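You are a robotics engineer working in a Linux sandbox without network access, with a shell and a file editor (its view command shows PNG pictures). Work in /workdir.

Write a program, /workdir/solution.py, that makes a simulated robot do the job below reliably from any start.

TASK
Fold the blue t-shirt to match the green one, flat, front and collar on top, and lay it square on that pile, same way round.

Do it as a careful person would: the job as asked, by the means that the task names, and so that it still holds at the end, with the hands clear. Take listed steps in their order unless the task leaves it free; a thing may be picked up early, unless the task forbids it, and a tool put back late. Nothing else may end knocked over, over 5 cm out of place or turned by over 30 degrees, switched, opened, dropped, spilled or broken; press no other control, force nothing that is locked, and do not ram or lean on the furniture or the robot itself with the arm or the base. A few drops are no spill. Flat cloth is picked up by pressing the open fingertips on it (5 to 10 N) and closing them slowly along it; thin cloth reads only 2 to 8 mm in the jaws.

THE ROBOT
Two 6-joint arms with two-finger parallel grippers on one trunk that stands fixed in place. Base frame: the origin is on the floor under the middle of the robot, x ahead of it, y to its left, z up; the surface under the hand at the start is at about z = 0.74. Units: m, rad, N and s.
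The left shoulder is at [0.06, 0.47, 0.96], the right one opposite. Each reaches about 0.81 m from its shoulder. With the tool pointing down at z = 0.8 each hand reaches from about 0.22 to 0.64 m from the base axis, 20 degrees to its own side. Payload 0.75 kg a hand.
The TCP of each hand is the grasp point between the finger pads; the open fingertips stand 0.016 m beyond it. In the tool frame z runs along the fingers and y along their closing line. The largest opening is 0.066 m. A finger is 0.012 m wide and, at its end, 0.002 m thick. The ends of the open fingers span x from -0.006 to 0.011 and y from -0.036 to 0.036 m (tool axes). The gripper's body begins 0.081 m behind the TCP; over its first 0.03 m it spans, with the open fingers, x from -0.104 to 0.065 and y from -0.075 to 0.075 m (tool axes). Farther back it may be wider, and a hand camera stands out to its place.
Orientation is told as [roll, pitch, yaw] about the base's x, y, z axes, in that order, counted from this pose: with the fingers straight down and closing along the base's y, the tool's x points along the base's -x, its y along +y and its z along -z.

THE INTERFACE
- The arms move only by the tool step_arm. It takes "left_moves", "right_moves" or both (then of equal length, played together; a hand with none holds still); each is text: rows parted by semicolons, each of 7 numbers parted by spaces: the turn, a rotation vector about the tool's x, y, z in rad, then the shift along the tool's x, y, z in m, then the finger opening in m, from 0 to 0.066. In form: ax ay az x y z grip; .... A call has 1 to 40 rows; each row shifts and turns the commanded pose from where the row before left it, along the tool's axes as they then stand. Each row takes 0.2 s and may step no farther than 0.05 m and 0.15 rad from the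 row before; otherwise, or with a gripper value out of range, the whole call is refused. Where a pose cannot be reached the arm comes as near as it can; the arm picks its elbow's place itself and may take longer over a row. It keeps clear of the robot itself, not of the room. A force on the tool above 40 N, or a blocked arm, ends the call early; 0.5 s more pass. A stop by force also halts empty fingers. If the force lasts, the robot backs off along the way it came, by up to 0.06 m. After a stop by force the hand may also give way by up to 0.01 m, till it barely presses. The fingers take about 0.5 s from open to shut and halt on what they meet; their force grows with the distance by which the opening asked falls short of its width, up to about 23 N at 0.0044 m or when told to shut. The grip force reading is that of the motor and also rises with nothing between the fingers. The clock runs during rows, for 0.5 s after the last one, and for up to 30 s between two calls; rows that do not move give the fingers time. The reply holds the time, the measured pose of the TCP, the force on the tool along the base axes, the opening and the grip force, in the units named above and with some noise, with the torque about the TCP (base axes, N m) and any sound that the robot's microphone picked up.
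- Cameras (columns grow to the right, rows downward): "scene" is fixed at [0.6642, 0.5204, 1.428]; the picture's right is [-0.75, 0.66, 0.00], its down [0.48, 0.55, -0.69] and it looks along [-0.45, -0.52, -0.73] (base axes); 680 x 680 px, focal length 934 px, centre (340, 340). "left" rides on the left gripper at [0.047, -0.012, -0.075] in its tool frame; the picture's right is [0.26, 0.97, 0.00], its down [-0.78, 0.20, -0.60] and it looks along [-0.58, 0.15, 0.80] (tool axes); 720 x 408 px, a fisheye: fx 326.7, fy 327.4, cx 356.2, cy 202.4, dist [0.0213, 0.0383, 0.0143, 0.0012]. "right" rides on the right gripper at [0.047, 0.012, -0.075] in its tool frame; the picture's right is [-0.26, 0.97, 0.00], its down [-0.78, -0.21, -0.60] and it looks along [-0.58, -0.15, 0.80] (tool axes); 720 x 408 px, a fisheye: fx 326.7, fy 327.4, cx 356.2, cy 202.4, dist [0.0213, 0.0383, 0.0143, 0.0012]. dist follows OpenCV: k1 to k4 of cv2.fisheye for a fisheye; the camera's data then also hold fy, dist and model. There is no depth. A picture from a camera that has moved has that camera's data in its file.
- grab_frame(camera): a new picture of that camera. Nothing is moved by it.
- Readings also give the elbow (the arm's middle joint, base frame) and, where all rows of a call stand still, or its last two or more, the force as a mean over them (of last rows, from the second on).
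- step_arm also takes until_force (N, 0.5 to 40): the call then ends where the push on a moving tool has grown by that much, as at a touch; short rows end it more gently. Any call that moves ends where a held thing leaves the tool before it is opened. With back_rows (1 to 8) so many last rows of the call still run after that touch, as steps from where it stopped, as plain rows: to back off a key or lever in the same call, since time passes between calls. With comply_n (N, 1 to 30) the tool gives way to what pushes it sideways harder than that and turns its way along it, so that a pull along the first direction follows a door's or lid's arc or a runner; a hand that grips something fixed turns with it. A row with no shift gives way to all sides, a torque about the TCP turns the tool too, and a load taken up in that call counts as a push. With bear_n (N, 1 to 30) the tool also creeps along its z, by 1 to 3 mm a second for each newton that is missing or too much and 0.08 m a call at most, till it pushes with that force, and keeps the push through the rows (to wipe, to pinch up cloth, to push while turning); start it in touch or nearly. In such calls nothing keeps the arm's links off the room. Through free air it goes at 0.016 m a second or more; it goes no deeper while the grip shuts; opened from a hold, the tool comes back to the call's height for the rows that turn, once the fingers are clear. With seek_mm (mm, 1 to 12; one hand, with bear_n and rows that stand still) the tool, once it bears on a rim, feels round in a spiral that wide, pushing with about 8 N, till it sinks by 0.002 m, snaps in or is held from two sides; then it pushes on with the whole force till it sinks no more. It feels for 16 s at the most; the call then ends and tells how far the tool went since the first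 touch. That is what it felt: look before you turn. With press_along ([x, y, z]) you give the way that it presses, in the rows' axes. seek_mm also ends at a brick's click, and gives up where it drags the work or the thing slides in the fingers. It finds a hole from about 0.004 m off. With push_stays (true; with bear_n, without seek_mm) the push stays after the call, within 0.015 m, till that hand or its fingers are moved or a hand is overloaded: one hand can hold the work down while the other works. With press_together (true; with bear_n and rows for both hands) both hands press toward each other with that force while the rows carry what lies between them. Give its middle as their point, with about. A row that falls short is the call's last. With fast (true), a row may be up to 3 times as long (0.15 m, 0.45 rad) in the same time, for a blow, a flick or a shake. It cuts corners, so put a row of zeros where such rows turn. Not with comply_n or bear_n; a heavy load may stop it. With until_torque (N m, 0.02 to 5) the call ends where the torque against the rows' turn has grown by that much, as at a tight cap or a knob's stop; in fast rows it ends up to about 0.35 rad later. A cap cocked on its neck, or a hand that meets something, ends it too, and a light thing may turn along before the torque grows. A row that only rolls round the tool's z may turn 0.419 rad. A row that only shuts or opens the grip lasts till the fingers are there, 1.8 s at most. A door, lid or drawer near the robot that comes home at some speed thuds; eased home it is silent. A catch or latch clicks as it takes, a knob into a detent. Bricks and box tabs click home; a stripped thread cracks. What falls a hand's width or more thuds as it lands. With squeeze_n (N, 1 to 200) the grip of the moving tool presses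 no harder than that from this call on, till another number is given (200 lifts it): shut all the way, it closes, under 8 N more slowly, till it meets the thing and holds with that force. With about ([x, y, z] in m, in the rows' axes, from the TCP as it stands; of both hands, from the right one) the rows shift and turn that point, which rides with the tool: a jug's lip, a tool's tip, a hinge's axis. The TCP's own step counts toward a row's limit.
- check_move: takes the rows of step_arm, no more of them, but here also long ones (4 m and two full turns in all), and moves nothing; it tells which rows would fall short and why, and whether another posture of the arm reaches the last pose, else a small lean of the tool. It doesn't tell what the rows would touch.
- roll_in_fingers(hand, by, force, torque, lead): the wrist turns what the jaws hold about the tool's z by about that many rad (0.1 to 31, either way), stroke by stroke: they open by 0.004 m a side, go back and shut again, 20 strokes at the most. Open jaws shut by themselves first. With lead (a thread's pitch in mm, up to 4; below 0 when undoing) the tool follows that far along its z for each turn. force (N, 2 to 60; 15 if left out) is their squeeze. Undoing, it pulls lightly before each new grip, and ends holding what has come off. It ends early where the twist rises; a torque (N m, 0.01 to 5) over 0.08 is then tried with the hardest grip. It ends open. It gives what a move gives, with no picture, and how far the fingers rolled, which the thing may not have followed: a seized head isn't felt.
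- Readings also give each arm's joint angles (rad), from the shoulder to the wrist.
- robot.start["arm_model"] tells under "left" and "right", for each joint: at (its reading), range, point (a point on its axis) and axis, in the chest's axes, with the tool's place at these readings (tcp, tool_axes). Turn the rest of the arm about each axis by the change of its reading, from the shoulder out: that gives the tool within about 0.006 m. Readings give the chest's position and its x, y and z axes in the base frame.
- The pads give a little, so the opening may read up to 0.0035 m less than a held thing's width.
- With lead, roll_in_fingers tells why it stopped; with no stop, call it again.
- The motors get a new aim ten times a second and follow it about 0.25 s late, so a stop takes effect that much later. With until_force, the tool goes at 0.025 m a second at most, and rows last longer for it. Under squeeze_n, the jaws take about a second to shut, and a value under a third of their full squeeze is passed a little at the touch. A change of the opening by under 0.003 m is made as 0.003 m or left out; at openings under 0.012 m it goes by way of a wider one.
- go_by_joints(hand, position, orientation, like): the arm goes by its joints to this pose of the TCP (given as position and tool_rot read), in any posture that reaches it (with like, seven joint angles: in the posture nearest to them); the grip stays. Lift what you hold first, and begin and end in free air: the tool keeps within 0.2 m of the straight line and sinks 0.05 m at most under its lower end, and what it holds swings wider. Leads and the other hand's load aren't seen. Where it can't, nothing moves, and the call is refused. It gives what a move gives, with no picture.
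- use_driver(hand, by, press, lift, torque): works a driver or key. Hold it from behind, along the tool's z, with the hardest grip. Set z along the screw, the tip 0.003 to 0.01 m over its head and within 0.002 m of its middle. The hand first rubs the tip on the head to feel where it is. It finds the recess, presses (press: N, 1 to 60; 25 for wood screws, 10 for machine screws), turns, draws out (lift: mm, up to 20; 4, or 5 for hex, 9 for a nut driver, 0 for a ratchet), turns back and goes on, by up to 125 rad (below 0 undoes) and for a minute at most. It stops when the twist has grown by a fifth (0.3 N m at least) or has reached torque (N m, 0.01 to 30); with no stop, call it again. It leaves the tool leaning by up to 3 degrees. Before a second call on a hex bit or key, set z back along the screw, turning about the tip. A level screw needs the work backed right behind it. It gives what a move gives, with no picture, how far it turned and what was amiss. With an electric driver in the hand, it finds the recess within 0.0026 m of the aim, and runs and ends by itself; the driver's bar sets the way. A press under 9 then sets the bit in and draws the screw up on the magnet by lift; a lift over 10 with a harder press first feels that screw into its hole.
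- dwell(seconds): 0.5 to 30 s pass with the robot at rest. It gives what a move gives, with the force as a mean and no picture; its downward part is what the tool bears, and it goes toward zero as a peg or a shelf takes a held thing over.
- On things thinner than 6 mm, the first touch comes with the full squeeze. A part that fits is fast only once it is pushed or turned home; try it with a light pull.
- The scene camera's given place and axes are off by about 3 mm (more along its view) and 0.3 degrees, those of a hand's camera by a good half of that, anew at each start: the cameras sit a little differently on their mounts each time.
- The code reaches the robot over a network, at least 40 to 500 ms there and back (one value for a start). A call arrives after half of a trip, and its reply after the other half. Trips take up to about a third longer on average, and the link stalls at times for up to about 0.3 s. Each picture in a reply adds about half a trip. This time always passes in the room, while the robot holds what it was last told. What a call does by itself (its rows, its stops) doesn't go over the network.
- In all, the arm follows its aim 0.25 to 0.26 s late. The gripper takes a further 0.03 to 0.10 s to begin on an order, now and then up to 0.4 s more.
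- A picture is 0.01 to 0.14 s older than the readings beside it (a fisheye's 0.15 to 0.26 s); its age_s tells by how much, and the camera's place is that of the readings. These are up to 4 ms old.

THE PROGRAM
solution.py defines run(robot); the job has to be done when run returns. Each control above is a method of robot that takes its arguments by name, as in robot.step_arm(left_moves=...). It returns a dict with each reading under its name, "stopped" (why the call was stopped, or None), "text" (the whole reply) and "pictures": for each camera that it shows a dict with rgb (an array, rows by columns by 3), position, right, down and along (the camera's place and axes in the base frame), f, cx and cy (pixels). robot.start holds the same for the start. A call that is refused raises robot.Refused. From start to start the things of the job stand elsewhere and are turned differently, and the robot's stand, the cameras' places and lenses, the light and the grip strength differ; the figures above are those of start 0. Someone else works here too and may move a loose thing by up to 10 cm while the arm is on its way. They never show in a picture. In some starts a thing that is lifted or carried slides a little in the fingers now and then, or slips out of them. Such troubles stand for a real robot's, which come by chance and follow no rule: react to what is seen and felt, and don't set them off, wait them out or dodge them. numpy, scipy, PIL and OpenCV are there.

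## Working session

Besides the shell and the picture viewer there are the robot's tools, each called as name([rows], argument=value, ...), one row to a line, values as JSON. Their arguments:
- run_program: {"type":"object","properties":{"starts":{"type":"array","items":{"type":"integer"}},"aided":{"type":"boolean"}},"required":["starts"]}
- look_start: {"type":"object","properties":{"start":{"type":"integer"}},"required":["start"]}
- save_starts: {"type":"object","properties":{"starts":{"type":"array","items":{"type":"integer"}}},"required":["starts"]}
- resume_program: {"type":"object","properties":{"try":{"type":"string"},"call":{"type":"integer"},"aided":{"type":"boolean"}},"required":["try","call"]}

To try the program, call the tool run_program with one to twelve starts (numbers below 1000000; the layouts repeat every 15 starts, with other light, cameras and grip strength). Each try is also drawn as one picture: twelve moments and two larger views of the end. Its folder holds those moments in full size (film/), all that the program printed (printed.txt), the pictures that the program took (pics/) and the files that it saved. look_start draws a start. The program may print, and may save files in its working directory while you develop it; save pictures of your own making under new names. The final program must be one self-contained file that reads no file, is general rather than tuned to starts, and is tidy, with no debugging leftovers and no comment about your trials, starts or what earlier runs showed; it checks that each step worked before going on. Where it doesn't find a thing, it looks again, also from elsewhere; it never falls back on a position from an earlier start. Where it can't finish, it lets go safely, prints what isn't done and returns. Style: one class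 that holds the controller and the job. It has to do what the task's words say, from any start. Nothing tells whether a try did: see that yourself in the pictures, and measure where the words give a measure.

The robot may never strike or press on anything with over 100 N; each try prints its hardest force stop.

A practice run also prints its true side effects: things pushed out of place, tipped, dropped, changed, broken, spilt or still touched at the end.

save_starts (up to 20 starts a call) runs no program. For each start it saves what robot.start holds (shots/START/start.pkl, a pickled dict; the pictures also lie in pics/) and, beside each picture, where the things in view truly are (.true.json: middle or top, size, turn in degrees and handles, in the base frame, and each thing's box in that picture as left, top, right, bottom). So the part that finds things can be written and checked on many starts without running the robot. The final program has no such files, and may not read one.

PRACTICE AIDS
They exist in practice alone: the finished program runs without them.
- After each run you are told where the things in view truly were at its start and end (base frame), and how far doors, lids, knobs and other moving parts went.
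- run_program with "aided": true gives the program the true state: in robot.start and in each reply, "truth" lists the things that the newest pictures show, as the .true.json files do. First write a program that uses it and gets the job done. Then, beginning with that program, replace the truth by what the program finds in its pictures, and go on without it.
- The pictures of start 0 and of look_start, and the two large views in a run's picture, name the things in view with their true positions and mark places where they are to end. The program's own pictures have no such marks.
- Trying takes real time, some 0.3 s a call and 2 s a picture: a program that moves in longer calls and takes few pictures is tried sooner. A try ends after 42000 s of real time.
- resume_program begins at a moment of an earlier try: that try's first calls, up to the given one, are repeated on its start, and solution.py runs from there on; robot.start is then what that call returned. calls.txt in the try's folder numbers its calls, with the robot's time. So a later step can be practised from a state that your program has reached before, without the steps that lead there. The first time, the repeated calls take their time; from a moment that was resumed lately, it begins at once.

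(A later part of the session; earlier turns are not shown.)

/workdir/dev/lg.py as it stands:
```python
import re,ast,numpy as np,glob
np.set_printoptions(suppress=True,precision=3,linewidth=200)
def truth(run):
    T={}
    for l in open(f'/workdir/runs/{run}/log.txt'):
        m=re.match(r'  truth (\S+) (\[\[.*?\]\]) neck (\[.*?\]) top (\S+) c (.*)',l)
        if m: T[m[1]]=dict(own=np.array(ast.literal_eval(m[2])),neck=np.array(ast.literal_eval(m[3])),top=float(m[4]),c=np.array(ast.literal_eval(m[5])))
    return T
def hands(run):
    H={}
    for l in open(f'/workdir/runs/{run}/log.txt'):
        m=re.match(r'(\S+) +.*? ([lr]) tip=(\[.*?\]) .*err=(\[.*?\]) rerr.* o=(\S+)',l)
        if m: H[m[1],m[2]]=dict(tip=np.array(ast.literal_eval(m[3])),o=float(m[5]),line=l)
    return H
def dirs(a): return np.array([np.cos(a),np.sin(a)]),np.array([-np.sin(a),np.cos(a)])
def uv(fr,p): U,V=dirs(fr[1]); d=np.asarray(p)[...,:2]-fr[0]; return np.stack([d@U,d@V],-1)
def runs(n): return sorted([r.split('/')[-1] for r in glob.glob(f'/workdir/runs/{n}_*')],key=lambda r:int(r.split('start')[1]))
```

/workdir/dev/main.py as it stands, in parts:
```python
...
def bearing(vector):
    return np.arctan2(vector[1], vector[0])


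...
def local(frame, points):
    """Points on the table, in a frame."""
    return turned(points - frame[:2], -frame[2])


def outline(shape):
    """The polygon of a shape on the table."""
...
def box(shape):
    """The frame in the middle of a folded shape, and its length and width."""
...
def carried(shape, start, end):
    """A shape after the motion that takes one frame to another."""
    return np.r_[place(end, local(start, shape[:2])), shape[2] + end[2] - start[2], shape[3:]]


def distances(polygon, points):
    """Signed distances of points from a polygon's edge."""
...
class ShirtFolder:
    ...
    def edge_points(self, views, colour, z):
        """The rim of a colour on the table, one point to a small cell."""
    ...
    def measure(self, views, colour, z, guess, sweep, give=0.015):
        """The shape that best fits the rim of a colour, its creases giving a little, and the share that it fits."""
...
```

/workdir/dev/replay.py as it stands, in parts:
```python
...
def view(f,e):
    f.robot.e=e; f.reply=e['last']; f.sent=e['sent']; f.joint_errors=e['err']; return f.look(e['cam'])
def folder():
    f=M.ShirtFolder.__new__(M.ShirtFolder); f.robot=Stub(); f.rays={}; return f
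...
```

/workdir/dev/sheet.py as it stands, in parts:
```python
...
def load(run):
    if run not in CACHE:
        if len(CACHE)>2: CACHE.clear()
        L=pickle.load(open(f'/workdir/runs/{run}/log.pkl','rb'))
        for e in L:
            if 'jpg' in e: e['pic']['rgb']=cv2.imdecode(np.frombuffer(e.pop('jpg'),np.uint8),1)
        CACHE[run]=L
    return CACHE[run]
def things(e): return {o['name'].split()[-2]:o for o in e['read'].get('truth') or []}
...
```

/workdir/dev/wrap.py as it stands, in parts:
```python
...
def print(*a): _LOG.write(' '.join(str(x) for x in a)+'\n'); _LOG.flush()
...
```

View /tmp/a.png

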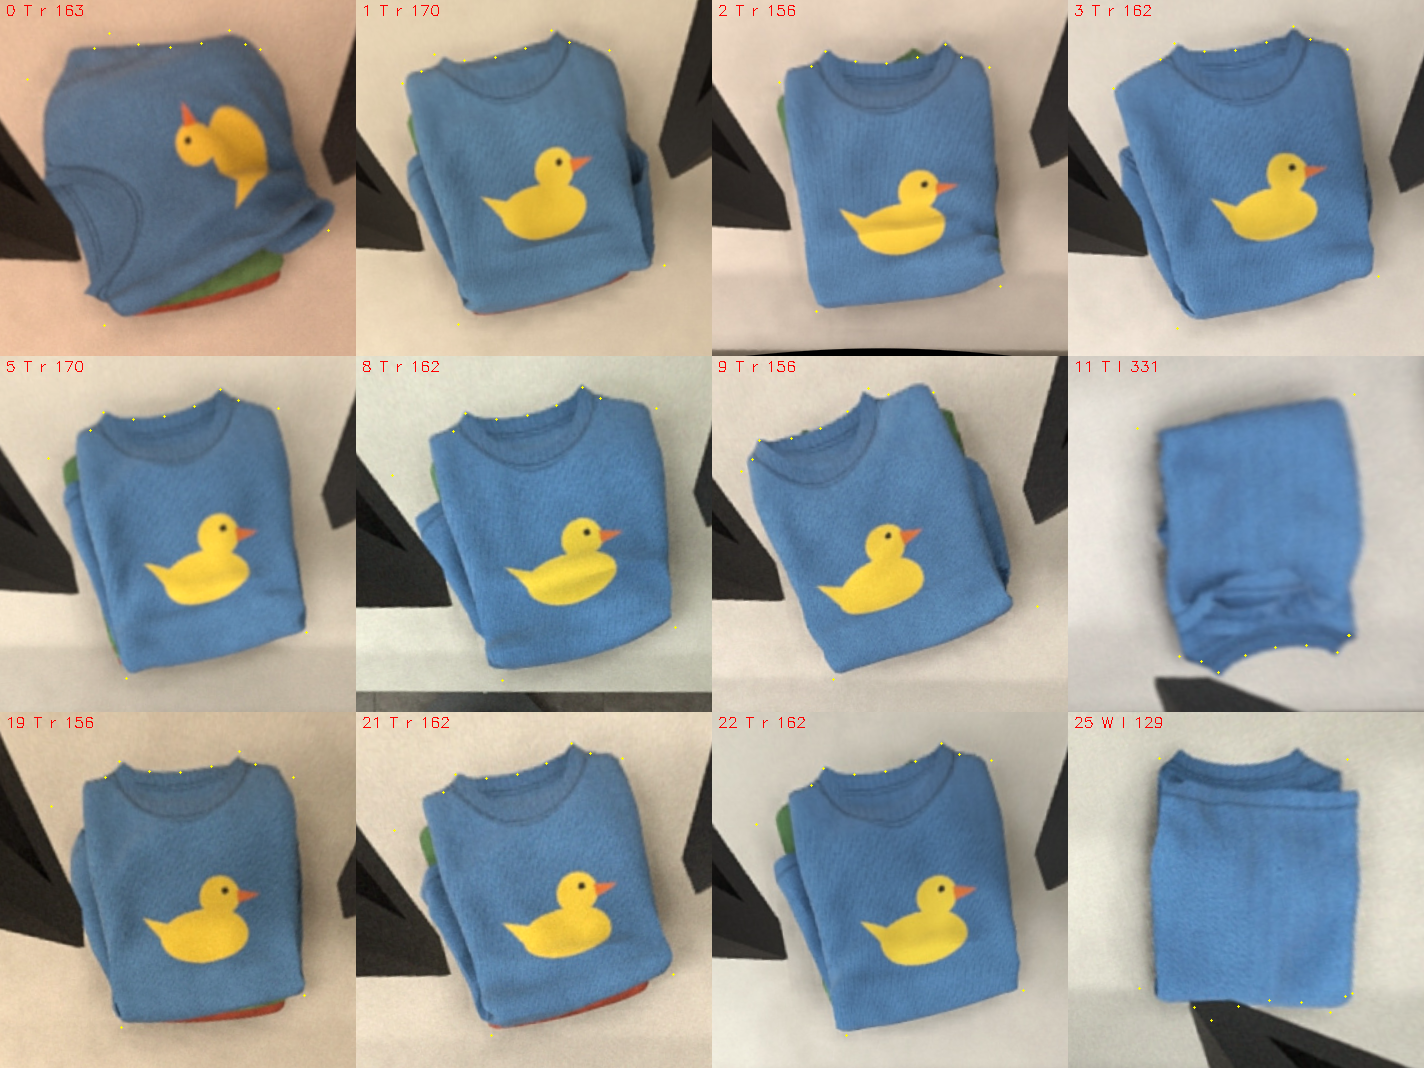

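```bash
cd /workdir/dev; head -40 ../runs/016_start11/log.txt | cut -c1-330; cat replay.py; cat hemtr.py; cat fake.py | head -80
```

```text
{'first': (-0.013, 0.003), 'second': (-0.005, -0.004), 'arc': 0.9, 'hem_bite': 0.042, 'hem_lean': 35, 'roll': 1.5, 'back': 0.02, 'gx': 0.283, 'hem_gap': 0.043, 'hem_pitch': -15, 'splay': 15, 'bite': 0.03, 'inset': 0.026, 'p0': 25, 'pe': 15, 'taut': 0.5, 'op': 0.05, 'cm': 0.025, 'end': 0.008, 'u0': 0.013}
CAL {'left': [1.9, 1.9, -2.5, -5.4, -1.4, 0.4], 'right': [-2.0, -0.4, 0.4, 2.5, -1.0, 0.3]} fr=[0.27, 0.153] -10.4 cuts=[nan, nan, nan, nan, nan, nan] t 14.4
  truth cal [[0.224, -0.006, 0.742], [0.282, 0.322, 0.742], [0.638, 0.347, 0.743], [0.551, -0.15, 0.743]] neck [0.681, 0.083, 0.742] top 0.749 c [[0.638, 0.347, 0.743], [0.282, 0.322, 0.742], [0.224, -0.006, 0.742], [0.551, -0.15, 0.743]]
FIT cal green 2 1.0 fr=[0.143, -0.192] -19.5 cuts=[229.0, 81.0, 92.0, 229.0, 87.0, 92.0] box=[0.462, -0.307] -18.6 [0.221, 0.177] t=24.3 w=77 c=18
  pile {'green': ([0.454, -0.301], -19.0), 'red': ([0.449, -0.306], -22.0)}
FIT cal blue 2 1.0 fr=[0.268, 0.151] -9.8 cuts=[nan, nan, nan, nan, nan, nan] t=28.6 w=93 c=21
  truth cal [[0.224, -0.006, 0.742], [0.282, 0.322, 0.742], [0.638, 0.347, 0.743], [0.551, -0.15, 0.743]] neck [0.681, 0.083, 0.742] top 0.749 c [[0.638, 0.347, 0.743], [0.282, 0.322, 0.742], [0.224, -0.006, 0.742], [0.551, -0.15, 0.743]]
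  shift R left [-6. -6.]
  shift R right [-2. -6.]
SHORT R 26 ["left hand out of reach, approached as far as the arm can: row 7 (row 7: the arm would meet the robot's body; short by 0.01 m and 0.0 rad)"]
  Rpress     c=26 t=37.4 w=137 l tip=[0.25, -0.01, 0.746] rot=[-54, -1, 4] err=[3, -2, 17] F=[0.2, -1.4, 1.1] o=0.0486
  Rpress     c=26 t=37.4 w=137 r tip=[0.562, -0.152, 0.743] rot=[6, 5, 3] err=[4, 7, 14] F=[2.3, 0.7, 5.9] o=0.0388
  truth R [[0.224, -0.006, 0.742], [0.282, 0.322, 0.742], [0.638, 0.347, 0.742], [0.552, -0.149, 0.742]] neck [0.681, 0.083, 0.742] top 0.748 c [[0.638, 0.347, 0.742], [0.282, 0.322, 0.742], [0.224, -0.006, 0.742], [0.552, -0.149, 0.742]]
  Rshut      c=29 t=39.4 w=211 l tip=[0.25, -0.01, 0.745] rot=[-55, -1, 4] err=[3, -2, 16] F=[-0.8, -0.3, 0.9] o=0.0
  Rshut      c=29 t=39.4 w=211 r tip=[0.562, -0.149, 0.744] rot=[6, 5, 3] err=[4, 9, 15] F=[-0.2, 1.8, 11.9] o=0.0023
  truth R [[0.227, -0.016, 0.742], [0.288, 0.311, 0.742], [0.641, 0.333, 0.742], [0.552, -0.14, 0.744]] neck [0.683, 0.07, 0.742] top 0.752 c [[0.641, 0.333, 0.742], [0.288, 0.311, 0.742], [0.227, -0.016, 0.742], [0.57, -0.139, 0.741]]
  shift R left [ 2. -9.]
SHORT R 35 ["left hand out of reach, approached as far as the arm can: row 5 (row 5: the arm would meet the robot's body; short by 0.011 m and 0.0 rad)"]
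SHORT R 36 ["left hand out of reach, approached as far as the arm can: row 1 (row 1: the arm would meet the robot's body; short by 0.019 m and 0.017 rad)"]
  Rpress     c=36 t=45.8 w=427 l tip=[0.251, -0.01, 0.746] rot=[-55, 0, 6] err=[0, 4, 19] F=[-1.9, 3.2, 1.8] o=0.049
  truth R [[0.227, -0.016, 0.742], [0.288, 0.311, 0.742], [0.641, 0.333, 0.742], [0.552, -0.14, 0.744]] neck [0.683, 0.07, 0.742] top 0.752 c [[0.641, 0.333, 0.742], [0.288, 0.311, 0.742], [0.227, -0.016, 0.742], [0.57, -0.139, 0.741]]
  Rshut      c=38 t=47.4 w=493 l tip=[0.251, -0.011, 0.746] rot=[-55, 1, 6] err=[0, 3, 19] F=[-1.1, 4.3, 1.3] o=0.0
  truth R [[0.227, -0.016, 0.742], [0.288, 0.311, 0.742], [0.641, 0.333, 0.742], [0.552, -0.14, 0.744]] neck [0.683, 0.07, 0.742] top 0.752 c [[0.641, 0.333, 0.742], [0.288, 0.311, 0.742], [0.227, -0.016, 0.742], [0.57, -0.139, 0.741]]
  shift R left [-0. -0.]
SHORT R 43 ["left hand out of reach, approached as far as the arm can: row 5 (row 5: the arm would meet the robot's body; short by 0.005 m and 0.0 rad)"]
SHORT R 44 ["left hand out of reach, approached as far as the arm can: row 1 (row 1: the arm would meet the robot's body; short by 0.017 m and 0.017 rad)"]
SHORT R 45 ["left hand out of reach, approached as far as the arm can: row 1 (row 1: the arm would meet the robot's body; short by 0.013 m and 0.0 rad)"]
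SHORT R 46 ["left hand out of reach, approached as far as the arm can: row 1 (row 1: the arm would meet the robot's body; short by 0.012 m and 0.0 rad)"]
SHORT R 47 ["left hand out of reach, approached as far as the arm can: row 1 (row 1: the arm would meet the robot's body; short by 0.012 m and 0.0 rad)"]
SHORT R 48 ["left hand out of reach, approached as far as the arm can: row 1 (row 1: the arm would meet the robot's body; short by 0.012 m and 0.0 rad)"]
SHORT R 49 ["left hand out of reach, approached as far as the arm can: row 1 (row 1: the arm would meet the robot's body; short by 0.011 m and 0.0 rad)"]
  Rpress     c=49 t=58.7 w=890 l tip=[0.255, -0.014, 0.749] rot=[-55, 2, 6] err=[0, 0, 0] F=[0.1, 0.7, 1.8] o=0.049
  truth R [[0.227, -0.016, 0.742], [0.288, 0.311, 0.742], [0.641, 0.333, 0.742], [0.552, -0.14, 0.744]] neck [0.683, 0.07, 0.742] top 0.752 c [[0.641, 0.333, 0.742], [0.288, 0.311, 0.742], [0.227, -0.016, 0.742], [0.57, -0.139, 0.741]]
  Rshut      c=51 t=60.4 w=936 l tip=[0.255, -0.014, 0.747] rot=[-55, 2, 6] err=[0, 0, -2] F=[-1.0, 4.5, 0.8] o=0.0
  truth R [[0.227, -0.016, 0.742], [0.288, 0.311, 0.742], [0.641, 0.333, 0.742], [0.552, -0.14, 0.744]] neck [0.683, 0.07, 0.742] top 0.752 c [[0.641, 0.333, 0.742], [0.288, 0.311, 0.742], [0.227, -0.016, 0.742], [0.57, -0.139, 0.741]]
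  Rdown      c=53 t=62.1 w=975 l tip=[0.252, -0.006, 0.764] rot=[-55, 2, 8] err=[-3, 9, -26] F=[-0.3, 0.0, -2.6] o=0.0
  Rdown      c=53 t=62.1 w=975 r tip=[0.562, -0.149, 0.744] rot=[6, 5, 4] err=[3, 10, 15] F=[-0.6, 1.4, 9.4] o=0.0023
  truth R [[0.227, -0.016, 0.742], [0.288, 0.311, 0.742], [0.641, 0.333, 0.742], [0.552, -0.14, 0.744]] neck [0.683, 0.07, 0.742] top 0.752 c [[0.641, 0.333, 0.742], [0.288, 0.311, 0.742], [0.227, -0.016, 0.742], [0.57, -0.139, 0.741]]
FIT R blue 2 1.0 fr=[0.27, 0.14] -9.9 cuts=[nan, nan, nan, nan, nan, nan] t=70.1 w=1071 c=61
  truth R [[0.227, -0.016, 0.742], [0.288, 0.311, 0.742], [0.641, 0.333, 0.742], [0.55, -0.149, 0.743]] neck [0.683, 0.07, 0.742] top 0.753 c [[0.641, 0.333, 0.742], [0.288, 0.311, 0.742], [0.227, -0.016, 0.742], [0.575, -0.132, 0.745]]
# re-run the fits of a logged run with the present perception
import sys; from show import *; from lg import runs
class Stub:
    def grab_frame(s,camera): return {'pictures':{camera:s.e['pic']}}
def view(f,e):
    f.robot.e=e; f.reply=e['last']; f.sent=e['sent']; f.joint_errors=e['err']; return f.look(e['cam'])
def folder():
    f=M.ShirtFolder.__new__(M.ShirtFolder); f.robot=Stub(); f.rays={}; return f
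if __name__=='__main__':
  for r in runs(sys.argv[1]):
    L=load(r); f=folder(); o=r
    for i,e in enumerate(L):
        if 'fit' in e:
            k=e['fit']; vs=[view(f,x) for x in L[i-k['n']+1:i+1]]; sh,share=f.measure(vs,k['colour'],k['z'],k['guess'],k['sweep']); o+=f" {e['tag']}{'g' if k['colour']==M.GREEN else ''}:{share:.2f}"
            if e['tag'] in 'RL' and k['colour']==M.BLUE:
                g=k['guess'].copy(); g[M.CREASE[1 if e['tag']=='L' else -1]]=np.nan; o+='/%.2f'%f.measure(vs,k['colour'],k['z'],g,k['sweep'])[1]
    print(o)
import re,ast,sys,numpy as np
from lg import runs
for n in sys.argv[1:]:
  for r in runs(n):
    L=open(f'/workdir/runs/{r}/log.txt').read().split('\n'); prev=''; o=[]; tips={}
    for l in L:
        m=re.match(r'  (T\w+) .* ([lr]) tip=(\[.*?\]) .* o=(\S+)',l)
        if m: prev=m[1]; tips[m[2]]=(np.array(ast.literal_eval(m[3])),float(m[4]))
        m=re.match(r'  truth T (\[\[.*?\]\]) neck (\[.*?\]) top (\S+) c (.*)',l)
        if m and len(tips)==2:
            own,neck=np.array(ast.literal_eval(m[1])),np.array(ast.literal_eval(m[2])); a,b=tips['l'][0],tips['r'][0]; e=(a-b)/np.linalg.norm(a-b)
            d=lambda p:np.linalg.norm((p-b)-((p-b)@e)*e)*1000
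            o.append(f'{prev[1:]} n{d(neck):.0f} h{d(own[0]):.0f},{d(own[1]):.0f}'+(f' o{tips["l"][1]*1000:.1f},{tips["r"][1]*1000:.1f}' if prev=='Tshut' else ''))
    print(r[9:],' | '.join(o))
# kinematic stand-in for the robot: checks row limits, joint ranges, hand clearance and counts time
import numpy as np, pickle, json, sys, os
from scipy.spatial.transform import Rotation as Rot
from geo import load_start
R0=np.diag([-1.,1.,-1.]); J=[0,1,3,4,5,6]
class Arm:
    def __init__(s,m):
        s.at=np.array(m['at'])[J]; s.rng=np.array(m['range'])[J]; s.pt=np.array(m['point'])[J]+[0,0,0.96]; s.ax=np.array(m['axis'])[J]
        s.tcp=np.array(m['tcp'])+[0,0,0.96]; s.R=np.array(m['tool_axes']).T; s.q=s.at.copy()
    def fk(s,q):
        R=np.eye(3); t=np.zeros(3); A=[]; P=[]
        for i in range(6):
            A.append(R@s.ax[i]); P.append(R@s.pt[i]+t)
            Q=Rot.from_rotvec(s.ax[i]*(q[i]-s.at[i])).as_matrix(); t=t+R@(s.pt[i]-Q@s.pt[i]); R=R@Q
        return R@s.tcp+t,R@s.R,np.array(A),np.array(P)
    def ik(s,p,R):
        q=s.q.copy()
        for _ in range(25):
            x,Q,A,P=s.fk(q); e=np.r_[p-x,0.2*Rot.from_matrix(R@Q.T).as_rotvec()]
            if np.linalg.norm(e)<3e-4: break
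            Jm=np.vstack([np.cross(A,x-P).T,0.2*A.T]); q=np.clip(q+np.clip(Jm.T@np.linalg.solve(Jm@Jm.T+1e-5*np.eye(6),e),-.3,.3),*s.rng.T)
        dq=np.abs(q-s.q).max(); s.q=q; s.P=P; return np.linalg.norm(e),dq
def hull(p,R):
    pts=[(x,y,z) for x in(-0.012,0.012) for y in np.linspace(-0.075,0.075,5) for z in(-0.081,-0.11)]+[(x,y,z) for x in(-0.104,-0.07,0.065) for y in(-0.012,0.012) for z in(-0.081,-0.11,-0.13)]+[(x,y,z) for x in(-0.03,0.03) for y in(-0.03,0.03) for z in(-0.15,-0.19,-0.22)]
    return p+np.array(pts)@R.T
class Fake:
    class Refused(Exception): pass
    def __init__(s,i):
        s.i=i; s.start,T=load_start(i); T={**load_start((i+15)%30)[1],**T}; s.start['truth']=list(T.values()); s.t=0; s.said={}
        s.p={h:np.array(s.start[h+'_position']) for h in('left','right')}; s.R={h:Rot.from_euler('xyz',s.start[h+'_tool_rot']).as_matrix()@R0 for h in s.p}; s.g={h:.066 for h in s.p}
        s.arm={h:Arm(s.start['arm_model'][h]) for h in s.p}; s.fake=True
    def rep(s):
        r=dict(s.start); r['time_s']=round(s.t,1); r.pop('truth')
        for h in s.p: r[h+'_position']=s.p[h].tolist(); r[h+'_tool_rot']=Rot.from_matrix(s.R[h]@R0).as_euler('xyz').tolist(); r[h+'_opening']=max(s.g[h],0.004)
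        return r
    def warn(s,k,*a):
        if s.t-s.said.get(k,-9)>1.0: print('!!',s.i,f't={s.t:.1f}',k,*a)
        s.said[k]=s.t
    def step_arm(s,left_moves=None,right_moves=None,fast=False,**kw):
        k=3 if fast else 1
        M={h:[np.array(r.split(),float) for r in m.split(';')] for h,m in(('left',left_moves),('right',right_moves)) if m}
        n=len(next(iter(M.values()))); assert n<=40 and all(len(m)==n for m in M.values())
        for i in range(n):
            s.t+=0.2
            for h,m in M.items():
                r=m[i]; assert np.linalg.norm(r[:3])<=0.15*k and np.linalg.norm(r[3:6])<=0.05*k and 0<=r[6]<=0.066,r
                if np.abs(r[:6]).max()<1e-6 and abs(r[6]-s.g[h])>0.002 and h==list(M)[0]: s.t+=1.0
                s.p[h]=s.p[h]+s.R[h]@r[3:6]; s.R[h]=s.R[h]@Rot.from_rotvec(r[:3]).as_matrix(); s.g[h]=r[6]
                e,dq=s.arm[h].ik(s.p[h],s.R[h]); q=s.arm[h].q; H=hull(s.p[h],s.R[h])
                if e>0.003: s.warn('reach '+h,s.p[h].round(3),round(e,3),np.degrees(q).round())
                elif dq>0.45: s.warn('jump '+h,s.p[h].round(3),np.degrees(q).round())
                if ((H[:,0]<0.178)&(H[:,2]<0.845)).any(): s.warn('platform '+h,s.p[h].round(3))
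                if H[:,2].min()<0.755: s.warn('low '+h,s.p[h].round(3),H[:,2].min().round(3))
            d=np.linalg.norm(hull(s.p['left'],s.R['left'])[:,None]-hull(s.p['right'],s.R['right'])[None],axis=-1).min()
            if d<0.04: s.warn('hands',round(d,3),s.p['left'].round(3),s.p['right'].round(3))
        s.t+=0.7; return s.rep()
    def grab_frame(s,camera): s.t+=0.25; return s.rep()
    def check_move(s,**k): return {}
if __name__=='__main__':
    sys.path.insert(0,'/workdir'); import solution
    for i in sys.argv[1:]: f=Fake(int(i)); solution.run(f); print(i,'time',round(f.t))
```

```bash
cd /workdir/dev; grep -E "^FIT (H|W)|other|TURN" ../runs/016_start{0,25,2,8}/log.txt | cut -c1-230; python hemtr.py 016
```

```text
../runs/016_start0/log.txt:  other 0.69
../runs/016_start0/log.txt:  other 0.64
../runs/016_start0/log.txt:FIT H blue 2 0.93 fr=[0.136, 0.001] 3.2 cuts=[216.0, 86.0, 100.0, 221.0, 98.0, 94.0] box=[0.47, 0.019] 5.8 [0.232, 0.19] t=94.8 w=1507 c=100
../runs/016_start0/log.txt:  other 0.85
../runs/016_start0/log.txt:TURN goal [0.37  0.116 3.142]
../runs/016_start0/log.txt:FIT W blue 2 0.99 fr=[0.428, 0.406] -92.2 cuts=[211.0, 87.0, 106.0, 223.0, 97.0, 91.0] box=[0.417, 0.072] -88.7 [0.233, 0.19] t=111.0 w=1770 c=106
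../runs/016_start0/log.txt:  other 0.96
../runs/016_start0/log.txt:FIT W blue 2 0.99 fr=[0.692, 0.127] -178.3 cuts=[217.0, 108.0, 98.0, 211.0, 92.0, 97.0] box=[0.361, 0.113] 179.7 [0.236, 0.197] t=126.8 w=1973 c=112
../runs/016_start0/log.txt:FIT W blue 2 0.99 fr=[0.41, 0.449] -97.9 cuts=[225.0, 101.0, 128.0, 257.0, 117.0, 102.0] box=[0.366, 0.107] -91.5 [0.209, 0.223] t=126.8 w=1973 c=112
../runs/016_start0/log.txt:FIT W blue 2 0.99 fr=[0.715, 0.087] -187.5 cuts=[237.0, 119.0, 142.0, 265.0, 98.0, 88.0] box=[0.366, 0.113] 178.1 [0.197, 0.224] t=142.7 w=2202 c=118
../runs/016_start0/log.txt:  other 0.97
../runs/016_start0/log.txt:FIT W green 2 1.0 fr=[0.166, -0.303] 8.2 cuts=[229.0, 81.0, 91.0, 229.0, 90.0, 94.0] box=[0.503, -0.257] 9.2 [0.221, 0.178] t=149.8 w=2220 c=123
../runs/016_start25/log.txt:  other 0.69
../runs/016_start25/log.txt:  other 0.61
../runs/016_start25/log.txt:FIT H blue 2 0.92 fr=[0.134, -0.048] 8.5 cuts=[223.0, 91.0, 107.0, 217.0, 89.0, 96.0] box=[0.464, 0.005] 9.9 [0.23, 0.191] t=99.4 w=1389 c=105
../runs/016_start25/log.txt:  other 0.82
../runs/016_start25/log.txt:TURN goal [0.37  0.08  3.142]
../runs/016_start25/log.txt:FIT W blue 2 0.97 fr=[0.438, 0.381] -93.6 cuts=[223.0, 91.0, 98.0, 223.0, 84.0, 86.0] box=[0.421, 0.045] -92.8 [0.227, 0.18] t=115.5 w=1639 c=111
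../runs/016_start25/log.txt:  other 0.96
../runs/016_start25/log.txt:FIT W blue 2 0.98 fr=[0.707, 0.1] -176.4 cuts=[225.0, 98.0, 103.0, 214.0, 90.0, 85.0] box=[0.373, 0.072] -175.1 [0.23, 0.188] t=130.6 w=1847 c=117
../runs/016_start25/log.txt:FIT W blue 2 1.0 fr=[0.363, 0.417] -85.5 cuts=[250.0, 103.0, 94.0, 252.0, 116.0, 129.0] box=[0.378, 0.067] -89.2 [0.199, 0.22] t=130.6 w=1847 c=117
../runs/016_start25/log.txt:FIT W blue 2 0.98 fr=[0.723, 0.111] -170.8 cuts=[275.0, 101.0, 76.0, 240.0, 118.0, 145.0] box=[0.373, 0.077] -179.6 [0.189, 0.22] t=146.3 w=2060 c=123
../runs/016_start25/log.txt:FIT W blue 2 0.98 fr=[0.367, 0.404] -86.5 cuts=[217.0, 86.0, 74.0, 214.0, 96.0, 100.0] box=[0.378, 0.071] -88.7 [0.234, 0.179] t=146.3 w=2060 c=123
../runs/016_start25/log.txt:FIT W blue 2 0.93 fr=[0.703, 0.087] -176.0 cuts=[224.0, 85.0, 75.0, 212.0, 84.0, 116.0] box=[0.37, 0.075] 178.0 [0.231, 0.18] t=162.2 w=2291 c=129
../runs/016_start25/log.txt:  other 0.92
../runs/016_start25/log.txt:FIT W green 2 1.0 fr=[0.082, -0.265] 0.6 cuts=[228.0, 82.0, 92.0, 227.0, 90.0, 95.0] box=[0.421, -0.264] 1.5 [0.223, 0.179] t=169.5 w=2308 c=134
../runs/016_start2/log.txt:  other 0.7
../runs/016_start2/log.txt:  other 0.39
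../runs/016_start2/log.txt:FIT H blue 2 0.93 fr=[0.127, -0.017] 4.7 cuts=[229.0, 105.0, 80.0, 232.0, 101.0, 94.0] box=[0.466, 0.008] 2.0 [0.219, 0.191] t=115.0 w=1852 c=99
../runs/016_start2/log.txt:  other 0.82
../runs/016_start2/log.txt:TURN goal [0.37  0.08  3.142]
../runs/016_start2/log.txt:FIT W blue 2 0.97 fr=[0.405, 0.383] -86.9 cuts=[222.0, 94.0, 78.0, 233.0, 79.0, 96.0] box=[0.422, 0.045] -91.5 [0.222, 0.174] t=131.7 w=2103 c=105
../runs/016_start2/log.txt:  other 0.94
../runs/016_start2/log.txt:FIT W blue 2 0.95 fr=[0.712, 0.078] -179.0 cuts=[232.0, 96.0, 78.0, 228.0, 100.0, 92.0] box=[0.372, 0.077] 179.6 [0.22, 0.183] t=148.0 w=2333 c=111
../runs/016_start2/log.txt:  other 0.93
../runs/016_start2/log.txt:FIT W green 2 1.0 fr=[0.084, -0.446] 7.6 cuts=[227.0, 81.0, 91.0, 227.0, 90.0, 95.0] box=[0.42, -0.405] 8.4 [0.223, 0.179] t=155.8 w=2351 c=116
../runs/016_start8/log.txt:  other 0.7
../runs/016_start8/log.txt:  other 0.82
../runs/016_start8/log.txt:FIT H blue 2 0.99 fr=[0.126, 0.004] 1.7 cuts=[222.0, 84.0, 97.0, 227.0, 95.0, 90.0] box=[0.463, 0.013] 4.4 [0.225, 0.183] t=108.0 w=1593 c=105
../runs/016_start8/log.txt:  other 0.92
../runs/016_start8/log.txt:TURN goal [0.37  0.08  3.142]
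../runs/016_start8/log.txt:FIT W blue 2 0.99 fr=[0.469, 0.379] -99.1 cuts=[216.0, 83.0, 93.0, 228.0, 84.0, 78.0] box=[0.42, 0.047] -96.7 [0.228, 0.169] t=124.8 w=1855 c=111
../runs/016_start8/log.txt:  other 0.94
../runs/016_start8/log.txt:FIT W blue 2 1.0 fr=[0.706, 0.064] -182.4 cuts=[218.0, 88.0, 93.0, 225.0, 90.0, 85.0] box=[0.371, 0.076] 179.0 [0.228, 0.178] t=140.3 w=2052 c=117
../runs/016_start8/log.txt:  other 0.97
../runs/016_start8/log.txt:FIT W green 2 1.0 fr=[0.059, -0.346] 2.3 cuts=[227.0, 81.0, 92.0, 227.0, 91.0, 95.0] box=[0.398, -0.335] 3.4 [0.223, 0.18] t=147.9 w=2071 c=122
0 press n81 h58,131 | shut n61 h43,115 o4.7,3.7 | held n67 h156,246 | held n64 h156,207 | held n55 h128,139 | down n55 h127,139 | down n59 h128,140
1 press n206 h178,175 | shut n201 h166,167 o5.3,5.3 | held n222 h179,177 | held n220 h175,179 | held n219 h140,148 | down n219 h140,148 | down n219 h141,149
2 press n195 h186,171 | shut n187 h175,166 o8.1,5.6 | held n201 h183,167 | held n202 h184,168 | held n176 h146,125 | down n176 h146,125 | down n176 h146,128
3 press n219 h177,193 | shut n209 h164,176 o7.0,5.8 | held n224 h174,182 | held n222 h172,184 | held n207 h140,138 | down n207 h140,138 | down n207 h141,140
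5 press n205 h181,182 | shut n193 h166,169 o8.4,6.1 | held n215 h183,178 | held n212 h183,175 | held n200 h152,147 | down n200 h152,147 | down n201 h152,148
8 press n205 h180,183 | shut n191 h164,170 o5.4,5.6 | held n215 h182,185 | held n213 h183,187 | held n199 h147,145 | down n199 h147,145 | down n200 h147,147
9 press n209 h193,182 | shut n197 h180,164 o5.9,6.4 | held n210 h185,172 | held n213 h191,174 | held n181 h145,138 | down n181 h145,138 | down n179 h145,140
11 down n236 h216,161 | down n236 h216,161 | press n216 h195,148 | shut n209 h185,145 o5.7,0.0 | press n208 h184,142 | shut n209 h184,144 o5.7,0.0 | press n207 h184,139 | shut n208 h184,141 o5.7,0.0 | down n207 h184,136 | down n215 h194,141 | down n215 h194,141 | press n213 h189,146 | shut n205 h177,142 o5.7,0.0 | press n204 h176,140 | shut n205 h176,142 o5.7,0.0 | press n204 h176,138 | shut n205 h176,140 o5.7,0.0 | down n204 h177,135 | down n214 h188,141 | down n214 h188,141
19 press n203 h181,181 | shut n189 h165,167 o5.0,5.0 | held n217 h185,188 | held n216 h188,187 | held n211 h159,174 | down n210 h159,174 | down n211 h160,175
21 press n199 h178,184 | shut n185 h162,170 o6.8,6.1 | held n211 h177,188 | held n211 h177,192 | held n200 h144,159 | down n200 h144,159 | down n201 h144,161
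22 press n194 h165,177 | shut n180 h150,164 o6.5,5.8 | held n206 h171,180 | held n207 h175,183 | held n201 h142,170 | down n201 h142,169 | down n201 h143,170
25 press n10 h24,64 | shut n27 h5,43 o1.5,0.0 | press n21 h14,39 | shut n28 h4,39 o1.5,1.9 | down n99 h88,70
```

```bash
cd /workdir/dev; cp main.py main16.py; cat > hemend.py <<'E'
import re,ast,sys,numpy as np
from lg import runs
import main as M
for n in sys.argv[1:]:
  for r in runs(n):
    L=open(f'/workdir/runs/{r}/log.txt').read().split('\n'); tips={}; last=None; o=''
    for i,l in enumerate(L):
        m=re.match(r'  (Hdown|Hpress|Hshut) .* ([lr]) tip=(\[.*?\]) .* o=(\S+)',l)
        if m: tips[m[1],m[2]]=np.array(ast.literal_eval(m[3])); tips[m[1],m[2],'o']=float(m[4])
        m=re.match(r'FIT (H|W) blue .*box=(\[.*?\]) (\S+) (\[.*?\])',l)
        if m and 'truth' in L[i+1]:
            t=re.match(r'  truth \S+ (\[\[.*?\]\]) neck (\[.*?\]) top (\S+) c (.*)',L[i+1]); own,neck,c=(np.array(ast.literal_eval(t[k])) for k in(1,2,4))
            fr=np.r_[neck[:2],np.radians(float(m[3]))]; loc=lambda p:M.local(fr,p[...,:2])*1000; cc=loc(c); size=ast.literal_eval(m[4])
            s=f'{m[1]} meas {size[0]*1000:.0f}x{size[1]*1000:.0f} fold {np.sort(cc[:,0])[:2].round()} hem {loc(own[:2]).round().tolist()} top {(float(t[3])-.74)*1000:.0f}'
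            if m[1]=='H' and ('Hdown','l') in tips: o=s+f" tips u {loc(tips['Hdown','r'])[0]:.0f} {loc(tips['Hdown','l'])[0]:.0f} z {tips['Hdown','r'][2]} {tips['Hdown','l'][2]} o {tips['Hshut','l','o']} {tips['Hshut','r','o']}"
            else: last=s
    print(r[9:],o,'\n      ',last)
E
python hemend.py 016
cat > hyp.py <<'E'
from replay import *
for r in runs('016'):
    L=load(r); f=folder(); prev=None
    if r.endswith('11'): continue
    for i,e in enumerate(L):
        if 'fit' in e and e['fit']['colour']==M.BLUE and e['tag'] in 'HW':
            k=e['fit']
            if e['tag']=='W':
                vs=[view(f,x) for x in L[i-k['n']+1:i+1]]; b=things(e)['blue']; c=np.array(b['corners'])[:,:2].mean(0); a=M.bearing(np.array(b['neck'][:2])-c); fr=M.box(prev)[0]; o=r+' '
                for give in (0.002,0.004,0.008):
                    o+=f' | {give}:'
                    for d in (0,90,180):
                        sh,share=f.measure(vs,M.BLUE,k['z'],M.carried(prev,fr,np.r_[c,a+np.radians(d)]),30,give); g=np.abs(M.distances(M.outline(sh),f.edge_points(vs,M.BLUE,k['z']))); g=g[g<.2]
                        o+=f' {share:.2f}/{(g<0.005).mean():.2f}'
                print(o)
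            else: prev=k['shape']
E
python hyp.py
```

```text
0 H meas 232x190 fold [-223. -217.] hem [[-35.0, -24.0], [-33.0, 52.0]] top 38 tips u -65 -54 z 0.781 0.784 o 0.003 0.0055 
       W meas 197x224 fold [-100.  -90.] hem [[-25.0, 34.0], [48.0, 36.0]] top 32
1 H meas 229x193 fold [-218. -210.] hem [[-25.0, -32.0], [-43.0, 60.0]] top 52 tips u -62 -59 z 0.781 0.782 o 0.002 0.0047 
       W meas 228x186 fold [-216. -208.] hem [[-24.0, -34.0], [-37.0, 61.0]] top 46
2 H meas 219x191 fold [-206. -198.] hem [[-10.0, -31.0], [-21.0, 38.0]] top 43 tips u -36 -41 z 0.785 0.785 o 0.0048 0.0033 
       W meas 220x183 fold [-201. -201.] hem [[-12.0, -33.0], [-20.0, 40.0]] top 43
3 H meas 232x181 fold [-214. -211.] hem [[-43.0, -18.0], [-23.0, 30.0]] top 42 tips u -54 -51 z 0.784 0.782 o 0.0036 0.0034 
       W meas 232x179 fold [-214. -212.] hem [[-41.0, -17.0], [-25.0, 31.0]] top 36
5 H meas 224x194 fold [-215. -206.] hem [[-19.0, -35.0], [-28.0, 21.0]] top 41 tips u -52 -62 z 0.784 0.785 o 0.0035 0.0038 
       W meas 224x191 fold [-215. -209.] hem [[-20.0, -37.0], [-25.0, 18.0]] top 37
8 H meas 225x183 fold [-208. -207.] hem [[-25.0, -11.0], [-17.0, 46.0]] top 45 tips u -59 -47 z 0.786 0.781 o 0.0046 0.0046 
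       W meas 228x178 fold [-212. -206.] hem [[-26.0, -11.0], [-21.0, 47.0]] top 35
9 H meas 223x206 fold [-216. -204.] hem [[-15.0, -10.0], [-27.0, 70.0]] top 47 tips u -56 -54 z 0.784 0.783 o 0.0031 0.0031 
       W meas 225x192 fold [-213. -203.] hem [[-15.0, -11.0], [-29.0, 70.0]] top 44
11 H meas 227x165 fold [-215. -215.] hem [[-20.0, -19.0], [-74.0, 39.0]] top 56 tips u -59 -39 z 0.787 0.787 o 0.0019 0.0053 
       W meas 226x185 fold [-219. -203.] hem [[-17.0, -20.0], [-75.0, 30.0]] top 39
19 H meas 225x198 fold [-218. -206.] hem [[-23.0, -27.0], [-18.0, 62.0]] top 37 tips u -66 -45 z 0.786 0.781 o 0.0036 0.004 
       W meas 222x193 fold [-213. -210.] hem [[-20.0, -30.0], [-22.0, 58.0]] top 34
21 H meas 221x186 fold [-212. -200.] hem [[-19.0, -23.0], [-17.0, 36.0]] top 36 tips u -50 -49 z 0.781 0.786 o 0.0038 0.0042 
       W meas 224x173 fold [-212. -203.] hem [[-20.0, -23.0], [-16.0, 34.0]] top 35
22 H meas 225x196 fold [-214. -205.] hem [[-25.0, -39.0], [-20.0, 33.0]] top 40 tips u -64 -64 z 0.784 0.782 o 0.0031 0.0044 
       W meas 228x179 fold [-213. -205.] hem [[-26.0, -36.0], [-19.0, 34.0]] top 33
25 H meas 230x191 fold [-223. -209.] hem [[-32.0, -30.0], [-65.0, 83.0]] top 42 tips u -64 -41 z 0.783 0.783 o 0.0022 0.0044 
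       W meas 231x180 fold [4. 6.] hem [[28.0, 35.0], [73.0, -72.0]] top 35
016_start0  | 0.002: 0.99/0.81 0.98/0.72 0.95/0.71 | 0.004: 0.99/0.82 0.98/0.73 0.96/0.71 | 0.008: 0.99/0.82 0.97/0.74 0.96/0.72
016_start0  | 0.002: 0.99/0.94 0.99/0.90 0.98/0.81 | 0.004: 0.99/0.94 0.99/0.90 0.98/0.81 | 0.008: 0.99/0.94 0.99/0.90 0.98/0.81
016_start0  | 0.002: 0.99/0.82 0.99/0.81 0.97/0.73 | 0.004: 0.99/0.81 0.99/0.81 0.97/0.73 | 0.008: 1.00/0.81 0.99/0.81 0.97/0.73
016_start1  | 0.002: 0.93/0.81 0.89/0.67 0.90/0.71 | 0.004: 0.93/0.81 0.89/0.67 0.90/0.70 | 0.008: 0.92/0.81 0.89/0.67 0.91/0.70
016_start1  | 0.002: 0.87/0.62 0.86/0.59 0.87/0.57 | 0.004: 0.87/0.62 0.87/0.60 0.87/0.55 | 0.008: 0.86/0.62 0.87/0.60 0.87/0.55
016_start2  | 0.002: 0.97/0.82 0.95/0.68 0.95/0.76 | 0.004: 0.97/0.82 0.95/0.70 0.95/0.76 | 0.008: 0.97/0.82 0.95/0.70 0.96/0.76
016_start2  | 0.002: 0.94/0.78 0.94/0.67 0.95/0.65 | 0.004: 0.94/0.78 0.94/0.66 0.95/0.65 | 0.008: 0.95/0.77 0.93/0.66 0.95/0.66
016_start3  | 0.002: 0.99/0.73 0.91/0.65 0.94/0.73 | 0.004: 0.94/0.79 0.92/0.65 0.94/0.74 | 0.008: 0.94/0.79 0.92/0.66 0.94/0.73
016_start3  | 0.002: 0.96/0.90 0.93/0.73 0.97/0.81 | 0.004: 0.96/0.90 0.93/0.74 0.97/0.82 | 0.008: 0.96/0.90 0.93/0.73 0.97/0.82
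016_start5  | 0.002: 0.98/0.82 0.95/0.68 0.97/0.74 | 0.004: 0.98/0.82 0.95/0.68 0.97/0.74 | 0.008: 0.98/0.82 0.94/0.68 0.97/0.74
016_start5  | 0.002: 0.86/0.66 0.81/0.61 0.82/0.58 | 0.004: 0.85/0.66 0.83/0.63 0.83/0.57 | 0.008: 0.85/0.66 0.83/0.63 0.82/0.57
016_start8  | 0.002: 0.99/0.83 0.94/0.71 0.96/0.79 | 0.004: 0.99/0.84 0.94/0.70 0.96/0.79 | 0.008: 0.98/0.86 0.94/0.73 0.96/0.79
016_start8  | 0.002: 1.00/0.92 0.98/0.78 1.00/0.80 | 0.004: 1.00/0.93 0.98/0.81 1.00/0.80 | 0.008: 1.00/0.95 0.98/0.77 1.00/0.80
016_start9  | 0.002: 0.99/0.78 0.95/0.68 0.97/0.69 | 0.004: 0.99/0.78 0.95/0.68 0.97/0.70 | 0.008: 0.99/0.77 0.95/0.69 0.97/0.69
016_start9  | 0.002: 0.94/0.81 0.94/0.80 0.94/0.73 | 0.004: 0.94/0.81 0.94/0.80 0.94/0.73 | 0.008: 0.94/0.81 0.94/0.80 0.94/0.73
016_start19  | 0.002: 0.99/0.86 0.98/0.76 0.97/0.76 | 0.004: 0.99/0.86 0.98/0.75 0.98/0.77 | 0.008: 0.99/0.86 0.98/0.75 0.98/0.76
016_start19  | 0.002: 0.99/0.78 0.98/0.69 0.96/0.63 | 0.004: 0.99/0.78 0.98/0.69 0.95/0.64 | 0.008: 0.99/0.78 0.98/0.69 0.97/0.64
016_start21  | 0.002: 1.00/0.90 0.97/0.75 0.99/0.79 | 0.004: 1.00/0.90 0.97/0.75 0.99/0.79 | 0.008: 1.00/0.89 0.96/0.75 0.99/0.79
016_start21  | 0.002: 0.98/0.80 0.97/0.69 0.97/0.71 | 0.004: 0.99/0.81 0.97/0.68 0.97/0.71 | 0.008: 0.99/0.81 0.97/0.67 0.97/0.72
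016_start22  | 0.002: 0.99/0.79 0.95/0.69 0.96/0.75 | 0.004: 0.99/0.78 0.96/0.69 0.96/0.75 | 0.008: 0.99/0.79 0.96/0.69 0.97/0.75
016_start22  | 0.002: 0.90/0.79 0.88/0.68 0.96/0.63 | 0.004: 0.90/0.78 0.88/0.68 0.94/0.63 | 0.008: 0.90/0.78 0.88/0.68 0.94/0.64
016_start25  | 0.002: 0.97/0.83 0.95/0.78 0.96/0.72 | 0.004: 0.96/0.83 0.96/0.79 0.96/0.73 | 0.008: 0.96/0.83 0.96/0.79 0.96/0.74
016_start25  | 0.002: 0.97/0.75 1.00/0.75 0.96/0.66 | 0.004: 0.99/0.75 1.00/0.75 0.96/0.67 | 0.008: 0.99/0.75 1.00/0.75 0.96/0.67
016_start25  | 0.002: 1.00/0.84 0.98/0.78 0.98/0.74 | 0.004: 1.00/0.84 0.98/0.78 0.98/0.74 | 0.008: 1.00/0.84 0.98/0.78 0.98/0.74
016_start25  | 0.002: 0.93/0.69 0.92/0.62 0.92/0.64 | 0.004: 0.93/0.70 0.92/0.63 0.92/0.64 | 0.008: 0.94/0.71 0.92/0.63 0.92/0.64
```

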